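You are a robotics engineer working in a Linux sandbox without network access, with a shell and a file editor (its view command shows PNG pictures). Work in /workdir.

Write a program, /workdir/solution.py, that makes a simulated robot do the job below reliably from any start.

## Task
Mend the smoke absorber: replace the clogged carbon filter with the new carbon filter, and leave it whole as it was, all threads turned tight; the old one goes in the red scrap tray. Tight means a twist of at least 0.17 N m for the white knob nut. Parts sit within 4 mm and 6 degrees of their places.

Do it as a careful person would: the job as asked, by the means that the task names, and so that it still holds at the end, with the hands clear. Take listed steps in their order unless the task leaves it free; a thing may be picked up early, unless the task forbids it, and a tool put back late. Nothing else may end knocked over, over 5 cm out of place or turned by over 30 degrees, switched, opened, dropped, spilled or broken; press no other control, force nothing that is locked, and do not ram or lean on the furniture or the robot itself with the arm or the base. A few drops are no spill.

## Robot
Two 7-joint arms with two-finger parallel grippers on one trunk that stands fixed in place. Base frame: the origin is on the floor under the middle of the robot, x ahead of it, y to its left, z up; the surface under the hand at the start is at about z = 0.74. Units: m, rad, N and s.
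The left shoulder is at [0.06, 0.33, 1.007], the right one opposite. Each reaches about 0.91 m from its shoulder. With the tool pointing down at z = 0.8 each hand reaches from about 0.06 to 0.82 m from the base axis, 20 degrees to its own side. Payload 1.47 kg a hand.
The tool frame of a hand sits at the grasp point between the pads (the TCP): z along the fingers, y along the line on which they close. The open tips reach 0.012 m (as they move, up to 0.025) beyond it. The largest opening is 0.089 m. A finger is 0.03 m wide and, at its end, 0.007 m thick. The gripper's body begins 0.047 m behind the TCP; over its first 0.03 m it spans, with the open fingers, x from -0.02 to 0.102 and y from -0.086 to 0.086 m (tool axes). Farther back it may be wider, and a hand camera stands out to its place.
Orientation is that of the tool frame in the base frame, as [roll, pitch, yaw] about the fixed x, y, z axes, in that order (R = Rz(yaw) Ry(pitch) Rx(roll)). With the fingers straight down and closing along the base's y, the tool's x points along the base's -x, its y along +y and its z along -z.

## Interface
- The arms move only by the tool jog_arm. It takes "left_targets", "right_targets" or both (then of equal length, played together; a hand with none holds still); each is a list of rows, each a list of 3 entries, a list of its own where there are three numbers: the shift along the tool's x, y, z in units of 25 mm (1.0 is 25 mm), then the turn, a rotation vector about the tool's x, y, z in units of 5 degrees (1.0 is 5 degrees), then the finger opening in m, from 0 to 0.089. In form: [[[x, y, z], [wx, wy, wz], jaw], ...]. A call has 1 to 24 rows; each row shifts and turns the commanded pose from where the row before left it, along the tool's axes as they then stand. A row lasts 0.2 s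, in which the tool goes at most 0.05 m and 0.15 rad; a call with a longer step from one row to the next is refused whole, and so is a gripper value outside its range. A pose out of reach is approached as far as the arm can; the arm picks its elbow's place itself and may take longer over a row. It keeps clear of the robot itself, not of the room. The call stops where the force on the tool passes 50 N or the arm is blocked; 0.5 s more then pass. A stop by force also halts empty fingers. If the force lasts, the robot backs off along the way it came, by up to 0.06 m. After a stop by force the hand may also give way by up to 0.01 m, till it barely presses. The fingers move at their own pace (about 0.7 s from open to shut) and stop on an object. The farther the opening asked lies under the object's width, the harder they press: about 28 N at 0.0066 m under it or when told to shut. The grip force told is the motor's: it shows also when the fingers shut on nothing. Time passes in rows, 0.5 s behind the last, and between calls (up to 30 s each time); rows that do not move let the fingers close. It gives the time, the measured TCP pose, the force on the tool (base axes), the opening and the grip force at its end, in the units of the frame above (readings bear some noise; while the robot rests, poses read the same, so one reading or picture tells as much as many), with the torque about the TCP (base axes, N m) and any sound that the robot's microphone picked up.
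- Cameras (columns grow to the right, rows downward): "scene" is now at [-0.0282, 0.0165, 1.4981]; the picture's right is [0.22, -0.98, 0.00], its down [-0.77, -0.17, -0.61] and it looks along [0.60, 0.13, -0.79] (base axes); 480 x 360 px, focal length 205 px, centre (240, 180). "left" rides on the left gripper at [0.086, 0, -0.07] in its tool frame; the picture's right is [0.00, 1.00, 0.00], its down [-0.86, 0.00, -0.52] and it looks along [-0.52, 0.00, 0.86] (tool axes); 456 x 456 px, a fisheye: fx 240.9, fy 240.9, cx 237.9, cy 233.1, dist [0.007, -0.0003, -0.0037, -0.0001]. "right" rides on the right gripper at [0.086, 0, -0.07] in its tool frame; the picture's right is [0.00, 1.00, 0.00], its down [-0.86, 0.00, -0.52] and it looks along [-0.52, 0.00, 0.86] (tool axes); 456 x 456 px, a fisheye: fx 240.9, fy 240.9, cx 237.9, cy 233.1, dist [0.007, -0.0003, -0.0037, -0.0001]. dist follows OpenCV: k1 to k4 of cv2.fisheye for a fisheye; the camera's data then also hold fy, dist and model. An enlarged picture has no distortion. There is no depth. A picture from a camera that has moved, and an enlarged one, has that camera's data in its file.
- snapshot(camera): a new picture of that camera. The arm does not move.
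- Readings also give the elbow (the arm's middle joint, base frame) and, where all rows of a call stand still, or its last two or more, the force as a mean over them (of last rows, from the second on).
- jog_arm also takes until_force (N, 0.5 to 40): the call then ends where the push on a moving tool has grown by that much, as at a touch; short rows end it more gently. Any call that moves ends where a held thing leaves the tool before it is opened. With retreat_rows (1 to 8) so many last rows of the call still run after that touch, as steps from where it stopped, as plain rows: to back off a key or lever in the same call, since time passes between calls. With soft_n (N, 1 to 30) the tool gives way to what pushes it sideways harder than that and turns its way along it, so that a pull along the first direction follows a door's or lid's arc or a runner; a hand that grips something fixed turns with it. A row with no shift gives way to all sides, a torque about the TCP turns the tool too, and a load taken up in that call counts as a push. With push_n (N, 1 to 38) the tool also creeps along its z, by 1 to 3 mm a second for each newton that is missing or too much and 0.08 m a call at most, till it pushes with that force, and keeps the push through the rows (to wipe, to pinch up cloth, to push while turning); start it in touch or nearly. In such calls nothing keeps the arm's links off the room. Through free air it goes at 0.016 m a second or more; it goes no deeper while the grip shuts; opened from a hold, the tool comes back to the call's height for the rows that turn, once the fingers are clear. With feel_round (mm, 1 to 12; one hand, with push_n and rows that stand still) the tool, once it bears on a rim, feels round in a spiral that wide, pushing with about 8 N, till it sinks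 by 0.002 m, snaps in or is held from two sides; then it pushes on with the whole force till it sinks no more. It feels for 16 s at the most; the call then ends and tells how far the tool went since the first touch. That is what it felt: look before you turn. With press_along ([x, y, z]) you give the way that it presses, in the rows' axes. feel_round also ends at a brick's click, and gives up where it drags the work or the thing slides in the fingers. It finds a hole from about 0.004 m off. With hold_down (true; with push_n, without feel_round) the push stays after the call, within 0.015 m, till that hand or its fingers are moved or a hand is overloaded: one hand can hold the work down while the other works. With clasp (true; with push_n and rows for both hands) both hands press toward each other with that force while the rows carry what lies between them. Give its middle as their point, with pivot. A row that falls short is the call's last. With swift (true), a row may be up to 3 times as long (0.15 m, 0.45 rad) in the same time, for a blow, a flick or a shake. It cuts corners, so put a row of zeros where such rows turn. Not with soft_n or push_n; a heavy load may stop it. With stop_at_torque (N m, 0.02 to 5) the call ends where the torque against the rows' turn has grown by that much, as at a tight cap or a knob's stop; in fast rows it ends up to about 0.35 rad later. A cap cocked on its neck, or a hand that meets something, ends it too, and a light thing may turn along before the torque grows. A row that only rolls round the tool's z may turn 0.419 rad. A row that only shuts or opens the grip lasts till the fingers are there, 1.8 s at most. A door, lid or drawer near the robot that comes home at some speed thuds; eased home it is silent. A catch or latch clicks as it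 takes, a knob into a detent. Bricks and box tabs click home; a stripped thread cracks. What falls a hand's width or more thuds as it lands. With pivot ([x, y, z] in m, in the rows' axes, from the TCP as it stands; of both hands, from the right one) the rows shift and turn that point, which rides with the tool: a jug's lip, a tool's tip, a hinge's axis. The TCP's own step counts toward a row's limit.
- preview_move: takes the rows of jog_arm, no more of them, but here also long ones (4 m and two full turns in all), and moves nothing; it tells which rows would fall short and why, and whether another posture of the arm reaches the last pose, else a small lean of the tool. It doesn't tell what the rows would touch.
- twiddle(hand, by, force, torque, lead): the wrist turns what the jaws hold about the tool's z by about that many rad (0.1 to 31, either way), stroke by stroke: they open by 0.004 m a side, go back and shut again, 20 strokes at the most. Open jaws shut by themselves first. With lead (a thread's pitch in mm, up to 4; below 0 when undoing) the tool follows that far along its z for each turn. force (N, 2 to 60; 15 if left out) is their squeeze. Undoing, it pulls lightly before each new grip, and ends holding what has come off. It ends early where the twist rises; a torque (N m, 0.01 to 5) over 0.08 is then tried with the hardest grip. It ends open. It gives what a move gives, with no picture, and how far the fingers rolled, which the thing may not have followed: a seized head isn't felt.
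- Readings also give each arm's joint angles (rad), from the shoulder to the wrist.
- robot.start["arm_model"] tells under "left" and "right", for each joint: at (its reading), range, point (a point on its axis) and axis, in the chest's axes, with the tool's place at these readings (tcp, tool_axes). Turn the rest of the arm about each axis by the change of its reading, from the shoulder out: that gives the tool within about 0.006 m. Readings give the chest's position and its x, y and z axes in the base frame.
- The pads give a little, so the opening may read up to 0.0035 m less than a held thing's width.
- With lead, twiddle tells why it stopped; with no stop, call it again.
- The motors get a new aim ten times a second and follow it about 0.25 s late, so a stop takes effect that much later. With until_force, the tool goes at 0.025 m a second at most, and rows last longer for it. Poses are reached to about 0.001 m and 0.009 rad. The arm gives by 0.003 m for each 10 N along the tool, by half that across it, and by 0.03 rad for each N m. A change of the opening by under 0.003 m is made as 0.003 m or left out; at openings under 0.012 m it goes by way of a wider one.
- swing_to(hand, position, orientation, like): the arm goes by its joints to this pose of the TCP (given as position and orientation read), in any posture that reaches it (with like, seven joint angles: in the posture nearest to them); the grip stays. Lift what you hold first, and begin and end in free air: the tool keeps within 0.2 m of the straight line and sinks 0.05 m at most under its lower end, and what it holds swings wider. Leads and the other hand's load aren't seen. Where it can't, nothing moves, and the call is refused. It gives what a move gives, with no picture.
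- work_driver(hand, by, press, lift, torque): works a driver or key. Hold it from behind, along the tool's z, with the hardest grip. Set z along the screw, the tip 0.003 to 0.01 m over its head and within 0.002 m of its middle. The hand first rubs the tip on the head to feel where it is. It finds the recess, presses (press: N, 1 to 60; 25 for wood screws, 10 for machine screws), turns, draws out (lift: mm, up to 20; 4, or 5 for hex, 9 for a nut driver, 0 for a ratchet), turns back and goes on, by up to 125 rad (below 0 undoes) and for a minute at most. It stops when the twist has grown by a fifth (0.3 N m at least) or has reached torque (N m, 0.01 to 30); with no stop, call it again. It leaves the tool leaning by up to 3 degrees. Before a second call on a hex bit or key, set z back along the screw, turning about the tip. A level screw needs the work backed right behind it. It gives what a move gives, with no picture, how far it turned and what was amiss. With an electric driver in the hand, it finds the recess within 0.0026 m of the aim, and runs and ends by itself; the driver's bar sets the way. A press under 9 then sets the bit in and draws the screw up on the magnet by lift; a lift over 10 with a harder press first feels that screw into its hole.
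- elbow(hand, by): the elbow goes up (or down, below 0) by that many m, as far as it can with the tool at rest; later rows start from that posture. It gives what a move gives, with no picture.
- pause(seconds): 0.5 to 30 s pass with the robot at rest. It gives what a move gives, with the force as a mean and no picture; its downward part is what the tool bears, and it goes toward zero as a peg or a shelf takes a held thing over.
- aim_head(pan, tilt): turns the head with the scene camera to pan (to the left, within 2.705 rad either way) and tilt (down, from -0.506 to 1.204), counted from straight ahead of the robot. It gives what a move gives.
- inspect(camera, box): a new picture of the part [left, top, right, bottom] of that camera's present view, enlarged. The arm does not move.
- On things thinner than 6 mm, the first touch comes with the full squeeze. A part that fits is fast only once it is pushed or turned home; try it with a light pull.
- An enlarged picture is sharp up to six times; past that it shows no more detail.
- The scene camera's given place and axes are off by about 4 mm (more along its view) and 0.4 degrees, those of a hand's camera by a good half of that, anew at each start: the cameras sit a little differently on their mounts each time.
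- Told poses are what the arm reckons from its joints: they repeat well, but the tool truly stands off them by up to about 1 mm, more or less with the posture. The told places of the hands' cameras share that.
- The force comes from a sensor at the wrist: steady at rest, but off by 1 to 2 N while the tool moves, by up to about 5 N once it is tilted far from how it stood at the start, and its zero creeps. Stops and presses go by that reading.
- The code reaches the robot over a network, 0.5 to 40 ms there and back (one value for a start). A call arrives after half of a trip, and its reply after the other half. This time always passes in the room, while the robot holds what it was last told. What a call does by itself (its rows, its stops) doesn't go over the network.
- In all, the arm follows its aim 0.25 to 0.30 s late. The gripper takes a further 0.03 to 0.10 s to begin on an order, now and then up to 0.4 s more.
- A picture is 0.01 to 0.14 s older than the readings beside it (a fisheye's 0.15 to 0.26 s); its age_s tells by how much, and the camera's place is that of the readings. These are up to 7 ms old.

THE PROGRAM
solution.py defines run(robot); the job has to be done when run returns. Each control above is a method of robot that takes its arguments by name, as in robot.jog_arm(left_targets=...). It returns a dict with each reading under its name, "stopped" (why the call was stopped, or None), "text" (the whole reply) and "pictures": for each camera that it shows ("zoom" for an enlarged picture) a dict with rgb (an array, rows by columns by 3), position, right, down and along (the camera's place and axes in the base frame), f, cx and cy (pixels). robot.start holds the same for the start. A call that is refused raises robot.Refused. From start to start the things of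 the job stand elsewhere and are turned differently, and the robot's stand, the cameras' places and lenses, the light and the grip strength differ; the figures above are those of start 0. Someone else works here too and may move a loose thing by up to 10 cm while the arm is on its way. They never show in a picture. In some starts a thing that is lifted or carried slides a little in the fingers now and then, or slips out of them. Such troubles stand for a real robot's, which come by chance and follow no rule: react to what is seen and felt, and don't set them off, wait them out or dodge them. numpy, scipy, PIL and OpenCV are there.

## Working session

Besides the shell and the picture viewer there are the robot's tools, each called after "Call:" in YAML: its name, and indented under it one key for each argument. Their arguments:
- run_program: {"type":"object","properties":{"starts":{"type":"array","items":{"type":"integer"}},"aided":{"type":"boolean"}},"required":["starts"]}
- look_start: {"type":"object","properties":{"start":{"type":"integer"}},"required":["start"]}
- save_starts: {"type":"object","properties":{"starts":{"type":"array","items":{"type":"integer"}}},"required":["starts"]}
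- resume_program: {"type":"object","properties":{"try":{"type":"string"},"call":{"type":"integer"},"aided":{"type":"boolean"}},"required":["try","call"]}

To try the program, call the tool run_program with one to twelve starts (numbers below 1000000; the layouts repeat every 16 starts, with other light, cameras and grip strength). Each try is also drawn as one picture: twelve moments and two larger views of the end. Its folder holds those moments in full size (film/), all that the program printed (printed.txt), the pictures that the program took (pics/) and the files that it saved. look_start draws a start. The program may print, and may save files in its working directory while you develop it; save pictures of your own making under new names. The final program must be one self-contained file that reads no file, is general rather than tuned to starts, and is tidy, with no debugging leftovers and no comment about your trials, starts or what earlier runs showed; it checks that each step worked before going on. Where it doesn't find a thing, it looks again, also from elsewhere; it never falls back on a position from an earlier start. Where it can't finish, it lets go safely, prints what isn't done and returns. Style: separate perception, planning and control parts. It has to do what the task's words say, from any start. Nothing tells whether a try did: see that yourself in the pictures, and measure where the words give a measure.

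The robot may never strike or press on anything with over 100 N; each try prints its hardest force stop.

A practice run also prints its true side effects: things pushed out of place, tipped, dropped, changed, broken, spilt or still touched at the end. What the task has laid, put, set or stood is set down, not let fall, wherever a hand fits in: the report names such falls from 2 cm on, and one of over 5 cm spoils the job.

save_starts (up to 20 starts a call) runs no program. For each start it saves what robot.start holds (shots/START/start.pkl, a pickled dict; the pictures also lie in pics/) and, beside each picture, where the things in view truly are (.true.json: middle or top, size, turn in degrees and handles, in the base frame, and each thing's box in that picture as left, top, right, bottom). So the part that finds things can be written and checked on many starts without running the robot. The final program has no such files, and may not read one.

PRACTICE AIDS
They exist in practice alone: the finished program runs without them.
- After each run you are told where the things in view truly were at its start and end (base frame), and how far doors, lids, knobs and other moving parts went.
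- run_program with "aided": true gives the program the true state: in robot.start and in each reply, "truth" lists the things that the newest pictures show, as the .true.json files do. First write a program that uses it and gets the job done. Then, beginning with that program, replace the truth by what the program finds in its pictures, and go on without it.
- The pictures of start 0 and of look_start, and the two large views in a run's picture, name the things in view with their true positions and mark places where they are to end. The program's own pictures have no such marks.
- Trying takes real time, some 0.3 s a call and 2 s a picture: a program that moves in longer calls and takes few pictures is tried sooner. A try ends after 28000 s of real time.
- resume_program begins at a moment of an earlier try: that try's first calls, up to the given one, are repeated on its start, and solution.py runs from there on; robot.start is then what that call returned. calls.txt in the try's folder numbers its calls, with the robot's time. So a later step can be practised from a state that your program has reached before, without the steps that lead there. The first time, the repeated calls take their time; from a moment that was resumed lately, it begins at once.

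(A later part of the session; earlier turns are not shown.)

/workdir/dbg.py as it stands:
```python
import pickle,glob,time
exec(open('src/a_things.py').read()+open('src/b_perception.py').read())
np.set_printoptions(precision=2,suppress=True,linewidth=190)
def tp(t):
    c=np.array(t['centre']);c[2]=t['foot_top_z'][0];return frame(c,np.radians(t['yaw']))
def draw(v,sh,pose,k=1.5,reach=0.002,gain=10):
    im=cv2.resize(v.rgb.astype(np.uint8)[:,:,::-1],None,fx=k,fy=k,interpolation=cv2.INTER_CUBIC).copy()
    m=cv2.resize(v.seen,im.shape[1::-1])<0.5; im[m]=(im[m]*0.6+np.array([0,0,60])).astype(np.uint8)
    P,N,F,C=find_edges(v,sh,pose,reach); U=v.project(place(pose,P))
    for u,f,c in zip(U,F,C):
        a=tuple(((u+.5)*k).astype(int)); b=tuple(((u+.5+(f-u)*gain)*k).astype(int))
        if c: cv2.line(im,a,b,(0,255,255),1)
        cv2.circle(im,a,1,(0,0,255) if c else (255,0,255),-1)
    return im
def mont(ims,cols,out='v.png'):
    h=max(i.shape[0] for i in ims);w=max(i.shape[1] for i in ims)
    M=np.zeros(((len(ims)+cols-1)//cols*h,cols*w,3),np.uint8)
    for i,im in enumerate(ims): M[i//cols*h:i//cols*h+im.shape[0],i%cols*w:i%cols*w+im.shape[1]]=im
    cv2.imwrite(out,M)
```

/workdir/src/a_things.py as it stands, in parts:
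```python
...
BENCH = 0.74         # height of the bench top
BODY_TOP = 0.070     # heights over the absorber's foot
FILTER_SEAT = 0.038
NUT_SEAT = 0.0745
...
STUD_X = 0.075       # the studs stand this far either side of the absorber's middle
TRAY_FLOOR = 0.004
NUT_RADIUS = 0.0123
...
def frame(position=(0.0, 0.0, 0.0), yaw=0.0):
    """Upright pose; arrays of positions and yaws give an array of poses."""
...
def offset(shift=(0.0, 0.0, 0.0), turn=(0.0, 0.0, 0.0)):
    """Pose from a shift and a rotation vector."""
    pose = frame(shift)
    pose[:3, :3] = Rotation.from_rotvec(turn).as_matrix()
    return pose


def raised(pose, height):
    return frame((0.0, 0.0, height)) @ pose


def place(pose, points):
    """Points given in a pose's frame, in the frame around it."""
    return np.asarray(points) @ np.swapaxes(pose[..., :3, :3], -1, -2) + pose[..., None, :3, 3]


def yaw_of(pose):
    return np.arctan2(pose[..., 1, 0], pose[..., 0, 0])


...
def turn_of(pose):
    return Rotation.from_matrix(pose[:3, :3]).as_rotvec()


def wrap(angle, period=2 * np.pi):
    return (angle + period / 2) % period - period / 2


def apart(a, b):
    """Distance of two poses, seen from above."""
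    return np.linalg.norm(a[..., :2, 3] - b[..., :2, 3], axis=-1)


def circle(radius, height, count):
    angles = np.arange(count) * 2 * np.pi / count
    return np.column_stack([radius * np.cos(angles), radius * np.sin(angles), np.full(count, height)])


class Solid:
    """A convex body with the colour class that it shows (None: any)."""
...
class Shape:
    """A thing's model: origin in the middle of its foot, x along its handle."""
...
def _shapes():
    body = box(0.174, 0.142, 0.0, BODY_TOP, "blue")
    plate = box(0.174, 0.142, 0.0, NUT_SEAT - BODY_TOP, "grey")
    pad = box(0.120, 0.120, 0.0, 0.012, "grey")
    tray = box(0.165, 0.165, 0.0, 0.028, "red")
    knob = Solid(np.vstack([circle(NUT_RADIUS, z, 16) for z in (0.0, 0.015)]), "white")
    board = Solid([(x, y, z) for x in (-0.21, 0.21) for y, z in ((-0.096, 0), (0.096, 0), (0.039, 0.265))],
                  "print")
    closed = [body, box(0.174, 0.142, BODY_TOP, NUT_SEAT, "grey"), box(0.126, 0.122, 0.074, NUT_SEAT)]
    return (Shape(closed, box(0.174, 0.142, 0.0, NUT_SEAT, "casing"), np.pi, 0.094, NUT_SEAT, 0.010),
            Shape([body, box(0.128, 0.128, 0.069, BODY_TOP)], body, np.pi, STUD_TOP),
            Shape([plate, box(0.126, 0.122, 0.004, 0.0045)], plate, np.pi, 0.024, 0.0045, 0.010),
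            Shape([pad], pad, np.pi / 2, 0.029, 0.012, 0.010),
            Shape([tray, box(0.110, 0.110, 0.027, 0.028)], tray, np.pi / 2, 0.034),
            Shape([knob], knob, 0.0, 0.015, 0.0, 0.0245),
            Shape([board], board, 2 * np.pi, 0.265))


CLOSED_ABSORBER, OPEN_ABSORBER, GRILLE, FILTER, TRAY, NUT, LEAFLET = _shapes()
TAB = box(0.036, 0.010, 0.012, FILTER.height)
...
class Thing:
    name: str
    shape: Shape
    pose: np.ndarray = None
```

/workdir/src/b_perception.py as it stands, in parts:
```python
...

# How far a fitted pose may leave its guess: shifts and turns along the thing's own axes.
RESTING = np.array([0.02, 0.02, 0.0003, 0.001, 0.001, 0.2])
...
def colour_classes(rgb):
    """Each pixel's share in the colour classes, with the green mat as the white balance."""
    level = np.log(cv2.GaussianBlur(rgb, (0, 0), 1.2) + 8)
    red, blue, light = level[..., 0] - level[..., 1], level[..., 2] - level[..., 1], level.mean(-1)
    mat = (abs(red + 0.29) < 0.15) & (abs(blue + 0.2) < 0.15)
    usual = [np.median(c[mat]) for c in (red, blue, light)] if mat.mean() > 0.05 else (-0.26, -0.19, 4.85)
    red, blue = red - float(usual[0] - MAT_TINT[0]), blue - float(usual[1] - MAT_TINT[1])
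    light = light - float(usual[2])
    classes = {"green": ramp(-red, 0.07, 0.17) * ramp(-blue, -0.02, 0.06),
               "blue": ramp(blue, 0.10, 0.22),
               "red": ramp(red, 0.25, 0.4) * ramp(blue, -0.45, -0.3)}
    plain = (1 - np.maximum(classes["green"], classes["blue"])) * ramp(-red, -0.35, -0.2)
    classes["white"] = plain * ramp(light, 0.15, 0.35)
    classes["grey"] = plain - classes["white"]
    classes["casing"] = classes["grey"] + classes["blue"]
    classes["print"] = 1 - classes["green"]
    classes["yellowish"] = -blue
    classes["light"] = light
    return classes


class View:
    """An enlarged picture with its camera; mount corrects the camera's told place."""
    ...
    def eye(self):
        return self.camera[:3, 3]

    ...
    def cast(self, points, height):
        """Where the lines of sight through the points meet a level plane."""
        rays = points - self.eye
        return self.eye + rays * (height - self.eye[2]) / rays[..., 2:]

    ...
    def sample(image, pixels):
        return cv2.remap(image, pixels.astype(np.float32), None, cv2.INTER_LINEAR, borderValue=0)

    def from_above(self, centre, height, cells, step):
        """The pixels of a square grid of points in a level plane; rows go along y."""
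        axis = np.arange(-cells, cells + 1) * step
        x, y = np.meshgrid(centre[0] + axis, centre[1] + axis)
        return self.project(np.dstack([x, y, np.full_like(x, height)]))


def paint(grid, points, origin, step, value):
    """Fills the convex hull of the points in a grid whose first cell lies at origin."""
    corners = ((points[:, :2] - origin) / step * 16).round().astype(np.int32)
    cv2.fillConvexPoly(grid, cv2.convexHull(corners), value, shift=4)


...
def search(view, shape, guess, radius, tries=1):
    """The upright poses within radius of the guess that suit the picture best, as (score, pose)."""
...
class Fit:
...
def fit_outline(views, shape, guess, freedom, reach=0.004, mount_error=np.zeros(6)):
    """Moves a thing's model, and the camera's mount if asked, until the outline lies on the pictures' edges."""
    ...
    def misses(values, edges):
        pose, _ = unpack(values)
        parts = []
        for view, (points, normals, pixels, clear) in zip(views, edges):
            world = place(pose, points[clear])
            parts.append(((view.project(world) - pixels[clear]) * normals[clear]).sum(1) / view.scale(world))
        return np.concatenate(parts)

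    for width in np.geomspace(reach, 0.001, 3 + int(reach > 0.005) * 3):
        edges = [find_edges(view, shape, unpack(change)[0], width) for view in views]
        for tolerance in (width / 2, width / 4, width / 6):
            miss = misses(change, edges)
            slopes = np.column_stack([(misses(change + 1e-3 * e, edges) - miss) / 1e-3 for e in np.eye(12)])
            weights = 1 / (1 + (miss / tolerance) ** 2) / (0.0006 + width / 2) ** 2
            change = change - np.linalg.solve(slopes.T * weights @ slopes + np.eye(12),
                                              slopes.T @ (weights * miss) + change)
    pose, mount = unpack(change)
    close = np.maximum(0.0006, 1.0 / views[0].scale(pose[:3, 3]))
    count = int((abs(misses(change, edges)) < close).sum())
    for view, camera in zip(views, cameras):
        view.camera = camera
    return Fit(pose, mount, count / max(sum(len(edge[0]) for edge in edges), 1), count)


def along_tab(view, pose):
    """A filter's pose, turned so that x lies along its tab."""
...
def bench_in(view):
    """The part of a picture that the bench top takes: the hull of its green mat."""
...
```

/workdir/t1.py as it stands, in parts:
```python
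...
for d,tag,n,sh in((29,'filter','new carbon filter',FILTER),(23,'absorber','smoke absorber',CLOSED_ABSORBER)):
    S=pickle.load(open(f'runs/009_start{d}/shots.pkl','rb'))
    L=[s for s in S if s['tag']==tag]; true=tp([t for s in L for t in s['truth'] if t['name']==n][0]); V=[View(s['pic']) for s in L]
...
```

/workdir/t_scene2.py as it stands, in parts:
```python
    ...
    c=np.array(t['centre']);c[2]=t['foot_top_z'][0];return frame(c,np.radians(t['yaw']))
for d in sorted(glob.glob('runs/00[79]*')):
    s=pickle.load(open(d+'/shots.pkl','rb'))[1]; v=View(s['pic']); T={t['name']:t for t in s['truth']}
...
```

View /workdir/v.png

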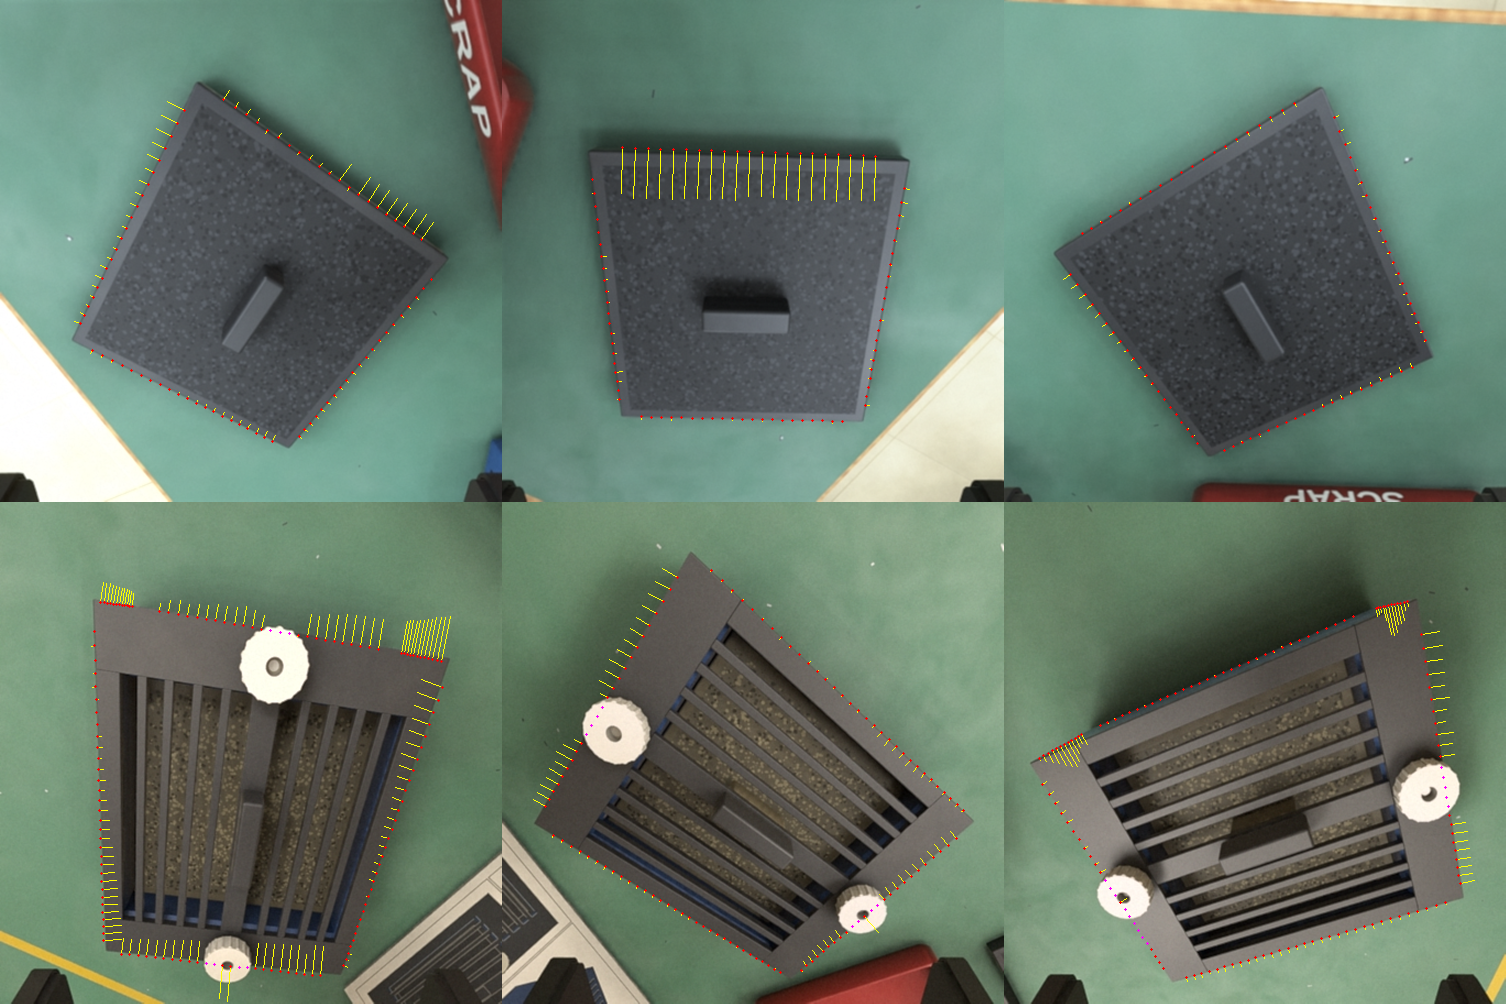

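```bash
cd /workdir; python - <<'E'
s=open('src/a_things.py').read()
s=s.replace('''    board = Solid([(x, y, z) for x in (-0.21, 0.21) for y, z in ((-0.096, 0), (0.096, 0), (0.039, 0.265))],
                  "print")
''','').replace('''0.0245),
            Shape([board], board, 2 * np.pi, 0.265))''','0.0245))').replace("NUT, LEAFLET =","NUT =")
s=s.replace('''    pose: np.ndarray = None
''','''    pose: np.ndarray = None
    holder: "Thing" = None   # what it sits in or on, if not the bench
''')
open('src/a_things.py','w').write(s)
s=open('src/b_perception.py').read()
s=s.replace('''    classes["print"] = 1 - classes["green"]\n''','')
s=s.replace('''            weights = 1 / (1 + (miss / tolerance) ** 2) / (0.0006 + width / 2) ** 2
''','''            weights = trust / (1 + (miss / tolerance) ** 2) / (0.0006 + width / 2) ** 2
''').replace('''        for tolerance in (width / 2''','''        upper = np.concatenate([points[clear, 2] > shape.top - 1e-6 for points, _, _, clear in edges])
        trust = np.where(upper, 1.0, 0.02)   # the edges at a thing's foot are blurred by its shadow
        for tolerance in (width / 2''')
s=s.replace('''    count = int((abs(misses(change, edges)) < close).sum())
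''','''    count = int((abs(misses(change, edges))[upper] < close).sum())
    in_view = sum((points[:, 2] > shape.top - 1e-6).sum() for points, _, _, _ in edges)
''').replace("count / max(sum(len(edge[0]) for edge in edges), 1)","count / max(in_view, 1)")
s+='''

def bench_map(view, things):
    """Grids over the bench: where a thing may be laid, and where other things stand."""
    pixels = view.from_above(MAP_CENTRE, BENCH, MAP_CELLS, MAP_STEP)
    bench = view.sample(bench_in(view), pixels) > 0.5
    known = np.zeros(bench.shape, np.uint8)
    for thing in things:
        cover = np.vstack([thing.shape.outline.corners, circle(thing.shape.radius * 0.75, thing.shape.height, 8)])
        paint(known, view.cast(place(thing.pose, cover), BENCH), MAP_CENTRE - MAP_CELLS * MAP_STEP, MAP_STEP, 1)
    known = cv2.dilate(known, np.ones((3, 3))) > 0
    strange = bench & ~known & (view.sample(view.classes["green"], pixels) < 0.4)
    strange = cv2.morphologyEx(strange.astype(np.uint8), cv2.MORPH_OPEN, np.ones((5, 5)))
    clutter = np.zeros_like(strange)
    for contour in cv2.findContours(strange, cv2.RETR_EXTERNAL, cv2.CHAIN_APPROX_SIMPLE)[0]:
        cv2.fillConvexPoly(clutter, cv2.convexHull(contour), 1)
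    return bench & (clutter == 0), clutter > 0
'''
s=s.replace('''# How far a fitted''','''MAP_CENTRE, MAP_CELLS, MAP_STEP = np.array([0.65, 0.0]), 120, 0.005

# How far a fitted''')
open('src/b_perception.py','w').write(s)
E
python t_hand.py | cut -c1-200 | awk '{print $1,$2,$3,$4,$5,$(NF-2),$(NF-1),$NF}'
cat > src/c_planning.py <<'E'


# ======================================================================================
# Planning
# ======================================================================================

SIDES = {"left": 1, "right": -1}
DOWN = np.diag([-1.0, 1.0, -1.0, 1.0])   # fingers down, closing along y
FINGERTIP = 0.025      # beyond the TCP
FULLY_OPEN = 0.089
WRIST_BACK, WRIST_ASIDE = 0.2466, 0.076   # the wrist's place, from the TCP
STRETCH = 0.644        # the most from shoulder to wrist
WRIST_TURN = 2.8       # of the last joint, either way
OWN_WIDTH = 0.43       # the arms stay this near the robot's middle plane, since a wall may stand beside it
BOARD_TOP = BENCH + 0.28
BOARD_LEAN = 0.4       # the leaflets lean back from the work by more than this for each m of height
CARRY = BENCH + 0.100  # a carried thing's foot passes over the absorber's handle
NUDGE = 0.007          # the absorber itself is lifted no more than this


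def hand_spheres(opening):
    """Centres (tool frame) and radii of spheres that cover a hand with its camera."""
    spheres = [(0.080, 0, -0.072, 0.028), (0.05, 0, -0.11, 0.03), (0, 0, -0.16, 0.045), (0, 0, -0.24, 0.06)]
    for side in (-1, 1):
        spheres += [(x, side * (opening / 2 + 0.003), 0.015, 0.009) for x in (-0.008, 0.008)]
        spheres += [(0, side * (opening / 2 + 0.010), -0.012, 0.017), (0, side * 0.025, -0.09, 0.04),
                    (0, side * (opening / 2 + 0.020), -0.05, 0.022)]
    spheres = np.array(spheres)
    return spheres[:, :3], spheres[:, 3]


def footprint(shape):
    """Points that cover a thing's foot, closest along its rim."""
    if shape is NUT:
        return circle(NUT_RADIUS, 0.0, 8)
    half = shape.outline.corners.max(0)
    rim = [point for t in np.linspace(-1, 1, 13) for side in (-1, 1) for point in ((t, side, 0), (side, t, 0))]
    return np.array(rim + list(product(np.linspace(-0.6, 0.6, 4), np.linspace(-0.6, 0.6, 4), [0]))) * half


def path(start, goal, turn, count):
    """Poses on a straight line after start, turning by the given angle about the vertical."""
    rest = turn_of(np.linalg.inv(frame(yaw=turn) @ start) @ goal)
    poses = []
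    for part in np.arange(1, count + 1) / count:
        pose = frame(yaw=part * turn) @ start @ offset(turn=part * rest)
        pose[:3, 3] = start[:3, 3] + part * (goal[:3, 3] - start[:3, 3])
        poses.append(pose)
    return np.array(poses)


class Arm:
    """Kinematics of one arm."""

    def __init__(self, side, readings):
        model = readings["arm_model"][side]
        chest = offset(readings["chest position"], Rotation.from_matrix(np.array(readings["chest axes"]).T).as_rotvec())
        self.side, self.sign = side, SIDES[side]
        self.at, self.limits = np.array(model["at"]), np.array(model["range"])
        self.points = place(chest, model["point"])
        self.axes = np.array(model["axis"]) @ chest[:3, :3].T
        self.tool = chest @ offset(model["tcp"], Rotation.from_matrix(np.array(model["tool_axes"]).T).as_rotvec())
        self.shoulder = self.points[1]
        self.parked = frame((0.34, self.shoulder[1], BOARD_TOP + 0.08), np.pi) @ DOWN

    def forward(self, joints):
        """The tool's pose, and a point on each joint's axis with that axis."""
        turns = Rotation.from_rotvec(self.axes * (joints - self.at)[:, None]).as_matrix()
        motion, points, axes = np.eye(4), [], []
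        for point, axis, turn in zip(self.points, self.axes, turns):
            points.append(motion[:3, :3] @ point + motion[:3, 3])
            axes.append(motion[:3, :3] @ axis)
            motion[:3, 3] += motion[:3, :3] @ (point - turn @ point)
            motion[:3, :3] = motion[:3, :3] @ turn
        return motion @ self.tool, np.array(points), np.array(axes)

    def follow(self, joints, pose, free=np.ones(7), steps=2):
        """The posture at a pose by the least motion of the joints, which is how the arm jogs."""
        for _ in range(steps):
            tool, points, axes = self.forward(joints)
            miss = np.concatenate([pose[:3, 3] - tool[:3, 3], turn_of(pose @ np.linalg.inv(tool))])
            slopes = np.vstack([np.cross(axes, tool[:3, 3] - points).T, axes.T]) * free
            change = slopes.T @ np.linalg.solve(slopes @ slopes.T + 1e-5 * np.eye(6), miss)
            joints = joints + change / max(1.0, abs(change).max() / 0.4)
        return joints

    def posture(self, pose):
        """The posture at a pose that has the elbow straight up."""
        guess = np.array([-self.sign * self.heading(pose), 0.2, 0.0, 1.8, 0.0, 1.2, self.wind(pose)])
        return self.follow(guess, pose, np.array([1, 1, 0, 1, 1, 1, 1]), 12)

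    def _to_wrist(self, poses):
        along = poses[..., :3, 2]
        line = poses[..., :3, 3] - WRIST_BACK * along - self.shoulder
        aside = line - along * (line * along).sum(-1, keepdims=True)
        return line - WRIST_ASIDE * aside / np.linalg.norm(aside, axis=-1, keepdims=True)

    def slack(self, poses):
        """How much farther the arm could stretch."""
        return STRETCH - np.linalg.norm(self._to_wrist(poses), axis=-1)

    def heading(self, poses):
        line = self._to_wrist(poses)
        return np.arctan2(line[..., 1], line[..., 0])

    def wind(self, poses):
        """The last joint's angle: 0 with the camera on the side away from the shoulder."""
        return wrap(self.sign * (yaw_of(poses) - self.heading(poses)))

    def turn(self, start, goals):
        """The hand's turn about the vertical that keeps the last joint in its range."""
        return self.sign * (self.wind(goals) - self.wind(start)) + self.heading(goals) - self.heading(start)

    def upright(self, position, wind=0.0):
        """The pose with the fingers straight down and the last joint at this angle."""
        return frame(position, self.heading(frame(position) @ DOWN) + np.pi + self.sign * wind) @ DOWN

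    def drawn_in(self, pose):
        """The pose, moved toward the shoulder until it is in easy reach."""
        way = np.array([np.cos(self.heading(pose)), np.sin(self.heading(pose)), 0.0])
        while self.slack(pose) < 0.006:
            pose = frame(-0.002 * way) @ pose
        return pose

    def width(self, joints):
        """How far the elbow's housing stands out to the arm's own side."""
        _, points, axes = self.forward(joints)
        return self.sign * points[3, 1] + max(0.085 * self.sign * axes[3, 1], 0.02)


class Room:
    """The bench with what stands on it."""

    def __init__(self, free, clutter, centre, things):
        def depth(mask):
            return cv2.distanceTransform(mask.astype(np.uint8), cv2.DIST_L2, 5) * MAP_STEP

        self.to_edge = depth(free) - depth(~free)
        self.to_clutter = np.minimum(depth(~clutter), 1.0) - depth(clutter)
        self.centre, self.things = centre, things

    @staticmethod
    def _look_up(grid, points):
        cells = np.clip(np.rint((points[..., :2] - MAP_CENTRE) / MAP_STEP) + MAP_CELLS, 0, 2 * MAP_CELLS).astype(int)
        return grid[cells[..., 1], cells[..., 0]]

    def _to_things(self, points, ignore):
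        gap = np.full(points.shape[:-1], 1.0)
        for thing in self.things:
            if thing.holder is None and thing not in ignore:
                local = (points - thing.pose[:3, 3]) @ thing.pose[:3, :3]
                beyond = abs(local[..., :2]) - thing.shape.outline.corners.max(0)[:2]
                beyond = np.concatenate([beyond, local[..., 2:] - thing.shape.height], -1)
                beside = np.linalg.norm(np.maximum(beyond, 0), axis=-1) + np.minimum(beyond.max(-1), 0)
                gap = np.minimum(gap, beside)
        return gap

    def floor_gap(self, points, ignore):
        """From points on the bench to its edge or to the next thing."""
        return np.minimum(self._look_up(self.to_edge, points), self._to_things(points, ignore))

    def air_gap(self, points, ignore):
        """From points over the bench to the next thing."""
        way = points[..., :2] - self.centre
        back = BOARD_LEAN * (points[..., 2:] - BENCH) / (np.linalg.norm(way, axis=-1, keepdims=True) + 1e-9)
        beside = self._look_up(self.to_clutter, self.centre + way * np.maximum(1 - back, 0))
        return np.minimum(np.maximum(beside, points[..., 2] - BOARD_TOP), self._to_things(points, ignore))

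    def hand_gap(self, tools, opening, ignore=()):
        centres, radii = hand_spheres(opening)
        points = place(tools, centres)
        return (np.minimum(self.air_gap(points, ignore), OWN_WIDTH + 0.03 - abs(points[..., 1])) - radii).min(-1)

    def spots(self, shape, near, ignore, span=0.4, turns=(0.0,)):
        """Poses on the bench around near where such a thing has room, and the gap left around each."""
        axis = np.arange(-round(span / 0.01), round(span / 0.01) + 1) * 0.01
        centres = np.array([(near[0, 3] + x, near[1, 3] + y, BENCH) for x in axis for y in axis])
        centres = centres[self.floor_gap(centres, ignore) > shape.outline.corners.max(0)[:2].min()]
        poses = frame(centres[:, None], yaw_of(near) + np.asarray(turns)).reshape(-1, 4, 4)
        gaps = self.floor_gap(place(poses, footprint(shape)), ignore).min(-1)
        return poses[gaps > 0.004], gaps[gaps > 0.004]


def shortfall(value, wanted, least):
    """A cost that is 0 from wanted upward, 1 at least and infinite under it."""
    return np.where(value < least, np.inf, np.clip((wanted - value) / (wanted - least), 0, 1) ** 2)


def opening_for(shape):
    return 0.036 if shape is NUT else 0.030


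def grasps(shape):
    """The tool's poses in a thing's frame, with their costs. A lean lengthens the reach."""
    if shape is NUT:
        ways = product(np.radians(np.arange(0, 360, 30)), [0.0])
    else:
        ways = product((0.0, np.pi), np.radians([0, 10, 20, 30]))
    return [(frame((0, 0, shape.shoulder + 0.0025 + 0.015 * np.sin(lean)), yaw) @ DOWN
             @ offset(turn=(0, lean, 0)) @ frame((0, 0, -FINGERTIP)), 1.5 * lean) for yaw, lean in ways]


@dataclass
class Goals:
    """Poses where a thing may be set, their costs, and what holds it there."""
    poses: np.ndarray
    costs: np.ndarray
    holder: Thing = None


@dataclass
class Transfer:
    side: str
    grasp: np.ndarray
    goal: np.ndarray
    cost: float


class Planner:
    def __init__(self, arms, room):
        self.arms, self.room = arms, room

    @staticmethod
    def carry_height(shape):
        return BENCH + NUDGE if shape is CLOSED_ABSORBER else CARRY

    def _stance_costs(self, arm, shape, poses, grasp, ignore):
        """Of holding a thing at these poses and at carrying height over them."""
        tools = poses @ grasp
        lifted = tools.copy()
        lifted[:, 2, 3] += np.maximum(self.carry_height(shape) - poses[:, 2, 3], 0)
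        costs = shortfall(arm.slack(lifted), 0.02, 0.0) + shortfall(WRIST_TURN - abs(arm.wind(tools)), 0.4, 0.0)
        some = np.isfinite(costs)
        costs[some] += 2 * shortfall(self.room.hand_gap(tools[some], opening_for(shape), ignore), 0.015, -0.002)
        return costs

    def _options(self, thing, goals, sides):
        """For each arm and grasp that can take the thing: the costs of setting it at each goal."""
        for side, (grasp, cost) in product(sides, grasps(thing.shape)):
            arm = self.arms[side]
            cost += self._stance_costs(arm, thing.shape, thing.pose[None], grasp, (thing, thing.holder))[0]
            if np.isfinite(cost):
                turns = arm.turn(thing.pose @ grasp, goals.poses @ grasp)
                costs = cost + goals.costs + 0.1 * abs(turns)
                if thing.shape is CLOSED_ABSORBER:
                    costs[abs(turns) > np.pi] = np.inf
                yield side, grasp, costs + self._stance_costs(arm, thing.shape, goals.poses, grasp,
                                                              (thing, goals.holder))

    def least_costs(self, thing, goals):
        options = [costs for _, _, costs in self._options(thing, goals, SIDES)]
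        return np.min(options + [np.full(len(goals.poses), np.inf)], axis=0)

    def way_is_clear(self, arm, thing, grasp, goal):
        """Whether the thing, lifted to its carrying height, gets to over the goal."""
        height = self.carry_height(thing.shape)
        start, end = (raised(pose, max(height - pose[2, 3], 0)) @ grasp for pose in (thing.pose, goal))
        tools = path(start, end, arm.turn(start, end), 12)
        feet = place(tools @ np.linalg.inv(grasp), footprint(thing.shape))
        others = self.room.things if height == CARRY else (thing,)
        return (self.room.hand_gap(tools, thing.shape.grip, others).min() > -0.002
                and self.room.air_gap(feet[2:], others).min() > 0.002)

    def transfer(self, thing, goals, sides=SIDES):
        """The best way to take a thing to one of the goals, or None."""
        found = [Transfer(side, grasp, goals.poses[index], costs[index])
                 for side, grasp, costs in self._options(thing, goals, sides)
                 for index in np.argsort(costs)[:8] if np.isfinite(costs[index])]
        for plan in sorted(found, key=lambda plan: plan.cost):
            if self.way_is_clear(self.arms[plan.side], thing, plan.grasp, plan.goal):
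                return plan
        return None

    def wrench_costs(self, side, nuts):
        """Of turning nuts at these poses round and round with one hand."""
        arm = self.arms[side]
        tools = nuts[:, None] @ np.array([grasp for grasp, _ in grasps(NUT)])
        gaps = self.room.hand_gap(tools, opening_for(NUT), self.room.things).min(-1)
        return (shortfall(arm.slack(frame((0, 0, CARRY - BENCH - NUT_SEAT)) @ tools[:, 0]), 0.04, 0.008)
                + 2 * shortfall(gaps, 0.025, 0.005))

    def spots_for(self, thing, ignore=()):
        """Where a part may lie meanwhile: near by, and with room around it."""
        if thing.shape is NUT:
            poses, gaps = self.room.spots(NUT, thing.pose, (thing, *ignore), 0.3)
            costs = 4 * apart(poses, thing.pose) + 2 * shortfall(gaps, 0.045, 0.012)
        else:
            turns = np.radians(np.arange(-180, 180, 15))
            poses, gaps = self.room.spots(thing.shape, thing.pose, (thing, *ignore), 0.45, turns)
            costs = 2 * apart(poses, thing.pose) + 3 * shortfall(gaps, 0.025, 0.004)
        return Goals(poses, costs)

    def work_pose(self, absorber, tray, new_filter):
        """Where the absorber should stand so that the whole job is in reach and its parts find room."""
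        poses, gaps = self.room.spots(absorber.shape, absorber.pose, (absorber,), 0.2,
                                      np.radians(np.arange(-90, 91, 15)))
        costs = (6 * apart(poses, absorber.pose) + 0.5 * abs(wrap(yaw_of(poses) - yaw_of(absorber.pose)))
                 + 3 * shortfall(gaps, 0.025, 0.008))
        for end in (-1, 1):
            nuts = poses @ frame((end * STUD_X, 0, NUT_SEAT))
            costs += np.min([self.wrench_costs(side, nuts) for side in SIDES], axis=0)
        poses, costs = poses[np.isfinite(costs)], costs[np.isfinite(costs)]
        none = np.zeros(len(poses))
        costs += self.least_costs(absorber, Goals(poses, none))
        scrap = [Thing("", FILTER, pose, tray) for pose in tray_goals(tray).poses]
        for sources in (scrap, [new_filter]):
            ways = [self.least_costs(source, Goals(poses @ frame((0, 0, FILTER_SEAT), yaw), none, absorber))
                    for source in sources for yaw in (0, np.pi)]
            costs += np.minimum(np.min(ways, axis=0), 8.0)
        best, least = None, np.inf
        for _ in range(40):
            index = costs.argmin() if costs.size else None
            if index is None or costs[index] + 1.0 >= least:
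                break
            total = costs[index] + self._cost_of_parking(absorber, poses[index])
            if total < least:
                best, least = poses[index], total
            alike = (apart(poses, poses[index]) < 0.025) & (abs(wrap(yaw_of(poses) - yaw_of(poses[index]))) < 0.3)
            costs[alike] = np.inf
        return best

    def _cost_of_parking(self, absorber, pose):
        """Of laying the grille aside once the absorber has been moved to this pose."""
        if self.transfer(absorber, Goals(pose[None], np.zeros(1))) is None:
            return np.inf
        was, absorber.pose = absorber.pose, pose
        grille = Thing("", GRILLE, raised(pose, BODY_TOP), absorber)
        plan = self.transfer(grille, self.spots_for(grille))
        absorber.pose = was
        return plan.cost if plan else np.inf

    def route(self, arm, joints, pose, opening):
        """Postures to swing through so that an empty hand gets to the pose, or None."""
        tool = arm.forward(joints)[0]
        for height in (0.0, BENCH + 0.2, BOARD_TOP + 0.06):
            over = [arm.drawn_in(raised(end, height - end[2, 3])) for end in (tool, pose) if end[2, 3] < height - 0.01]
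            postures = [arm.posture(stop) for stop in over + [pose]]
            between = joint_path([joints] + postures, 0.15)
            gaps = self.room.hand_gap(np.array([arm.forward(q)[0] for q in between]), opening)
            if gaps.min() >= min(0.015, gaps[0] - 0.002, gaps[-1] - 0.002):
                return postures
        return None


def joint_path(postures, step):
    """The postures with more between them, so that no joint moves by over step from one to the next."""
    return np.vstack([postures[0]] + [np.linspace(a, b, int(abs(b - a).max() / step) + 2)[1:]
                                      for a, b in zip(postures, postures[1:])])


def first_route(arm, joints):
    """Postures that lead from any start to the parked one, before anything is known of the room.

    The hand gets no lower and the arm no wider than they are, or than is safe anywhere.
    """
    centres, radii = hand_spheres(FULLY_OPEN)

    def extents(posture):
        tool, points, _ = arm.forward(posture)
        hand = place(tool, centres)
        return np.array([arm.width(posture), (arm.sign * hand[:, 1] + radii).max(), -(hand[:, 2] - radii).min(),
                         -(arm.sign * hand[:, 1] - radii).min(), -arm.sign * points[3, 1]])

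    bounds = np.maximum([OWN_WIDTH, OWN_WIDTH + 0.02, -BOARD_TOP - 0.02, -0.05, -0.15], extents(joints) + 0.002)

    def excess(postures):
        return max((extents(posture) - bounds).max() for posture in joint_path([joints] + postures, 0.08))

    goal = arm.posture(arm.parked)
    best, least = [goal], excess([goal])
    chance = np.random.default_rng(0)
    for _ in range(400):
        if least <= 0:
            break
        vias = best[:-1] or list(np.linspace(joints, goal, 4)[1:3])
        vias = [np.clip(via + chance.normal(0, 0.15, 7), arm.limits[:, 0] + 0.1, arm.limits[:, 1] - 0.1) for via in vias]
        if (over := excess(vias + [goal])) < least:
            best, least = vias + [goal], over
    return best


def tray_goals(tray):
    turns = np.array([quarter * np.pi / 2 for quarter in range(4)])
    return Goals(tray.pose @ frame((0, 0, TRAY_FLOOR), turns), np.zeros(4), tray)


def pocket_goals(absorber):
    return Goals(absorber.pose @ frame((0, 0, FILTER_SEAT), np.array([0, np.pi])), np.zeros(2), absorber)
E
cat > t_plan.py <<'E'
exec(open('dbg.py').read()+open('src/c_planning.py').read())
import sys
for s in range(16):
    st=pickle.load(open(f'shots/{s}/start.pkl','rb')); o=f'{s}'
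    for side in SIDES:
        arm=Arm(side,st); q=np.array(st[side+'_joint angles']); t0=time.time(); r=first_route(arm,q)
        P=joint_path([q]+r,0.05); o+=f" {side} n{len(r)} w{arm.width(q):.3f}/{max(arm.width(x) for x in P):.3f} z{min(arm.forward(x)[0][2,3] for x in P)-arm.forward(q)[0][2,3]:.3f} {time.time()-t0:.1f}s"
    print(o)
print(arm.posture(arm.parked),arm.forward(arm.posture(arm.parked))[0],arm.parked)
arm=Arm('left',st);q=np.array([2.148,0.59,-2.35,2.178,0.414,1.419,2.78]);t0=time.time();r=first_route(arm,q);P=joint_path([q]+r,0.05);print(r,max(arm.width(x) for x in P),time.time()-t0)
E
python t_plan.py
```

```text
18 abs r sc0.74 sup0.82 0.18(0.41,0.7)(0.18,0.8) 0.13(0.41,0.8)(0.44,0.8) 0.06(0.45,0.9)(0.42,0.7)
18 fil r sc0.93 sup0.97 0.33/1N 0.24/1N 0.10/1N
20 abs l sc0.77 sup0.91 0.17(0.58,0.8)(0.27,0.9) 0.06(0.14,0.9)(0.23,0.7) 0.07(0.18,1.0)(0.09,0.9)
20 fil r sc0.97 sup1.00 0.10/1N 0.12/1N 0.08/1N
21 abs r sc0.84 sup0.82 0.32(0.25,0.8)(0.22,0.9) 0.05(0.22,1.0)(0.09,0.6) 0.06(0.82,0.8)(0.59,0.8)
21 fil r sc0.98 sup1.00 0.20/-0N 0.11/0N 0.12/0N
22 abs l sc0.79 sup0.91 0.03(0.26,0.8)(0.22,0.9) 0.05(0.21,0.9)(0.28,0.7) 0.08(0.29,1.0)(0.20,0.8)
22 fil r sc0.95 sup1.00 0.07/-0N 0.08/-0N 0.15/-0N
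23 abs l sc0.84 sup0.79 2.50(2.02,0.9)(2.71,0.9) 0.03(0.19,0.9)(0.38,0.7) 0.05(0.60,1.0)(0.42,0.8)
23 fil r sc0.96 sup1.00 0.09/-0N 0.15/-0N 0.23/-0N
25 abs l sc0.85 sup0.92 0.06(0.24,0.7)(0.09,0.9) 0.07(0.09,0.9)(0.25,0.7) 0.18(0.29,0.9)(0.17,0.9)
25 fil r sc0.96 sup1.00 0.14/-0N 0.12/-0N 0.13/-0N
26 abs r sc0.80 sup0.79 0.04(0.16,0.8)(0.13,0.9) 0.08(0.07,0.9)(0.27,0.9) 0.03(0.24,0.8)(0.28,0.7)
26 fil l sc0.94 sup0.89 0.11/0N 0.18/0N 0.63/0N
27 abs l sc0.77 sup0.82 0.04(0.25,0.8)(0.21,0.9) 0.02(0.28,0.8)(0.08,0.9) 0.01(0.07,0.8)(0.14,0.9)
27 fil r sc0.95 sup1.00 0.12/-0N 0.10/0N 0.05/-0N
28 abs l sc0.82 sup0.80 0.11(0.46,0.9)(0.22,0.9) 0.02(0.01,0.9)(0.29,0.7) 0.05(0.01,0.9)(0.11,0.9)
28 fil r sc0.95 sup1.00 0.06/1N 0.21/0N 0.30/1N
29 abs l sc0.75 sup0.89 0.08(0.36,0.7)(0.24,0.5) 0.06(0.19,0.9)(0.26,0.7) 0.16(0.04,0.9)(0.27,0.9)
29 fil r sc0.98 sup0.99 0.25/0N 0.09/-0N 0.08/-0N
30 abs l sc0.76 sup0.89 0.15(0.30,0.7)(0.34,0.8) 0.06(0.53,0.5)(0.47,0.6) 0.09(0.25,0.9)(0.20,0.8)
30 fil r sc0.94 sup1.00 0.08/-1N 0.12/-1N 0.18/-1N
31 abs l sc0.69 sup0.82 0.24(0.28,0.7)(0.41,0.9) 0.21(0.15,0.9)(0.39,0.7) 0.22(0.22,0.9)(0.20,0.9)
31 fil r sc0.95 sup1.00 0.13/0N 0.09/0N 0.17/-0N
0 left n1 w0.538/0.538 z-0.009 0.0s right n1 w0.301/0.351 z0.000 0.0s
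1 left n3 w0.433/0.433 z0.000 0.2s right n1 w0.488/0.488 z0.000 0.0s
2 left n3 w0.447/0.447 z-0.020 0.1s right n1 w0.432/0.432 z0.000 0.0s
3 left n1 w0.443/0.443 z0.000 0.0s right n1 w0.382/0.392 z0.000 0.0s
4 left n3 w0.425/0.427 z0.000 0.0s right n1 w0.473/0.474 z0.000 0.0s
5 left n3 w0.437/0.437 z0.000 0.2s right n1 w0.432/0.432 z-0.001 0.0s
6 left n1 w0.290/0.415 z0.000 0.0s right n3 w0.466/0.468 z0.000 0.0s
7 left n1 w0.446/0.446 z0.000 0.0s right n3 w0.445/0.446 z0.000 0.1s
8 left n3 w0.421/0.423 z0.000 0.2s right n1 w0.452/0.452 z-0.000 0.0s
9 left n1 w0.442/0.442 z-0.009 0.0s right n1 w0.374/0.388 z-0.007 0.0s
10 left n3 w0.435/0.435 z0.000 0.1s right n1 w0.507/0.507 z0.000 0.0s
11 left n1 w0.446/0.446 z0.000 0.0s right n3 w0.423/0.428 z0.000 0.8s
12 left n1 w0.444/0.444 z-0.007 0.0s right n1 w0.378/0.390 z-0.009 0.0s
13 left n3 w0.434/0.434 z0.000 0.1s right n1 w0.425/0.426 z0.000 0.0s
14 left n3 w0.446/0.446 z-0.036 0.1s right n1 w0.410/0.416 z0.000 0.0s
15 left n1 w0.274/0.415 z0.000 0.0s right n1 w0.359/0.377 z0.000 0.0s
[ 0.   -0.66  0.    2.24  0.    1.57  0.  ] [[ 1.   -0.   -0.    0.34]
 [-0.   -1.   -0.   -0.33]
 [-0.   -0.   -1.    1.1 ]
 [ 0.    0.    0.    1.  ]] [[ 1.   -0.    0.    0.34]
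 [-0.   -1.    0.   -0.33]
 [ 0.    0.   -1.    1.1 ]
 [ 0.    0.    0.    1.  ]]
[array([ 0.73,  0.25, -0.67,  1.33,  0.95,  0.78,  1.76]), array([ 0.14, -0.15, -0.07,  2.1 ,  0.38,  0.56,  0.48]), array([-0.  , -0.66,  0.  ,  2.24,  0.  ,  1.57,  0.  ])] 0.4214718296839326 0.6755192279815674
```

```bash
cd /workdir; cat > t_plan.py <<'E'
exec(open('dbg.py').read()+open('src/c_planning.py').read())
ims=[]
for d in sorted(glob.glob('runs/00[79]*'),key=lambda d:d[-2:]):
    s=pickle.load(open(d+'/shots.pkl','rb'))[1]; v=View(s['pic']); st=pickle.load(open(f'shots/{int(d[-2:])-16}/start.pkl','rb'))
    th=[Thing(n,sh,search(v,sh,frame((0.65,0,BENCH)),0.45,3)[0][1]) for n,sh in(('a',CLOSED_ABSORBER),('t',TRAY),('f',FILTER))]
    a,t,f=th; f.pose=along_tab(v,fit_outline([v],FILTER,f.pose,RESTING).pose)
    free,cl=bench_map(v,th); room=Room(free,cl,a.pose[:2,3].copy(),th); pl=Planner({k:Arm(k,st) for k in SIDES},room)
    im=np.zeros(free.shape+(3,),np.uint8); im[free]=(60,110,60); im[cl]=(200,200,200); K=2.5; im=cv2.resize(im,None,fx=K,fy=K,interpolation=cv2.INTER_NEAREST)
    def poly(sh,pose,col):
        P=place(pose,sh.outline.corners)[:,:2]; cv2.polylines(im,[cv2.convexHull((((P-MAP_CENTRE)/MAP_STEP+MAP_CELLS+.5)*K).astype(np.int32))],True,col,1)
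    for x,c in zip(th,((255,120,0),(0,0,255),(0,0,0))): poly(x.shape,x.pose,c)
    t0=time.time(); w=pl.work_pose(a,t,f); o=f'{d[-2:]} {time.time()-t0:.1f}s '
    def say(p): return 'NONE' if p is None else f"{p.side[0]} l{np.degrees(np.arccos(-p.grasp[2,2])):.0f} c{p.cost:.1f}"
    if w is not None:
        o+=f"d{apart(w,a.pose)*100:.0f}cm {np.degrees(wrap(yaw_of(w)-yaw_of(a.pose))):.0f}deg shift {say(pl.transfer(a,Goals(w[None],np.zeros(1))))}"
        a.pose=w; poly(a.shape,w,(255,255,0))
        g=Thing('g',GRILLE,raised(w,BODY_TOP),a); p=pl.transfer(g,pl.spots_for(g)); o+=' | grille '+say(p); g.pose=p.goal; g.holder=None; th.append(g); poly(GRILLE,g.pose,(0,255,255))
        for e in(-1,1):
            n=Thing('n',NUT,w@frame((e*STUD_X,0,NUT_SEAT)),a); c={k:pl.wrench_costs(k,n.pose[None])[0] for k in SIDES}; k=min(c,key=c.get)
            p=pl.transfer(n,pl.spots_for(n),[k]); o+=f' | nut w{c[k]:.1f} '+say(p)
            if p: n.pose=p.goal;n.holder=None;th.append(n);poly(NUT,n.pose,(255,255,255))
        old=Thing('o',FILTER,raised(w,FILTER_SEAT),a); o+=' | old '+say(pl.transfer(old,tray_goals(t)))+' | new '+say(pl.transfer(f,pocket_goals(a)))
    print(o); im=np.rot90(im[::-1],1)[140:500,90:450].copy(); cv2.putText(im,d[-2:],(3,15),0,0.5,(0,255,255)); ims.append(im)
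mont(ims,4)
E
python t_plan.py
```

```text
16 1.4s d0cm 0deg shift l l0 c0.0 | grille l l20 c1.1 | nut w0.0 l l0 c0.3 | nut w0.0 l l0 c0.3 | old l l0 c0.0 | new l l0 c0.1
17 1.6s d8cm 0deg shift r l0 c0.0 | grille r l10 c0.8 | nut w0.0 l l0 c0.4 | nut w0.0 l l0 c0.3 | old l l0 c0.1 | new l l0 c0.0
18 1.2s d4cm 0deg shift r l0 c0.0 | grille l l20 c1.1 | nut w0.0 l l0 c0.4 | nut w0.0 r l0 c0.6 | old r l0 c0.1 | new r l0 c0.1
19 0.5s d8cm 0deg shift l l0 c0.0 | grille l l20 c0.9 | nut w0.0 l l0 c0.3 | nut w0.0 l l0 c1.1 | old r l0 c0.0 | new r l0 c0.1
20 1.6s d4cm 15deg shift l l0 c0.2 | grille r l20 c1.0 | nut w0.0 l l0 c0.3 | nut w0.0 l l0 c1.5 | old l l0 c0.0 | new l l0 c0.2
21 1.1s d2cm -45deg shift r l0 c0.1 | grille l l20 c0.9 | nut w0.0 l l0 c0.3 | nut w0.0 r l0 c0.6 | old r l0 c0.0 | new r l0 c0.1
22 2.0s d4cm 0deg shift l l0 c0.0 | grille r l10 c0.6 | nut w0.0 l l0 c0.3 | nut w0.0 l l0 c0.3 | old l l0 c0.1 | new l l0 c0.1
23 1.9s d4cm 0deg shift l l0 c0.0 | grille r l0 c0.6 | nut w0.0 l l0 c0.5 | nut w0.0 l l0 c0.4 | old l l0 c0.0 | new l l0 c0.0
24 1.1s d10cm 0deg shift r l0 c0.0 | grille r l0 c0.4 | nut w0.0 l l0 c0.3 | nut w0.0 r l0 c0.4 | old l l20 c0.5 | new l l0 c0.0
25 1.6s d8cm 0deg shift l l0 c0.0 | grille r l0 c0.4 | nut w0.0 l l0 c0.8 | nut w0.0 l l0 c0.5 | old l l0 c0.0 | new l l0 c0.0
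26 0.9s d5cm 0deg shift r l0 c0.0 | grille r l0 c0.5 | nut w0.0 l l0 c0.8 | nut w0.0 r l0 c0.7 | old r l0 c0.0 | new l l0 c0.0
27 1.8s d6cm 0deg shift l l0 c0.0 | grille l l0 c0.4 | nut w0.0 l l0 c0.8 | nut w0.1 l l0 c1.7 | old l l0 c0.1 | new l l0 c0.0
28 0.8s d4cm 0deg shift l l0 c0.0 | grille l l0 c0.5 | nut w0.0 l l0 c1.3 | nut w0.0 l l0 c0.8 | old l l0 c0.0 | new r l0 c0.1
29 1.7s d8cm -15deg shift r l10 c0.3 | grille l l20 c1.1 | nut w0.0 l l0 c0.4 | nut w0.0 r l0 c0.3 | old l l0 c0.1 | new r l0 c0.0
30 1.3s d4cm 30deg shift l l0 c0.1 | grille r l20 c1.0 | nut w0.0 l l0 c0.3 | nut w0.0 l l0 c0.7 | old l l0 c0.1 | new l l0 c0.1
31 0.8s d4cm 0deg shift l l0 c0.0 | grille l l20 c0.9 | nut w0.0 l l0 c0.3 | nut w0.0 l l0 c0.7 | old l l0 c0.0 | new r l10 c0.4
```

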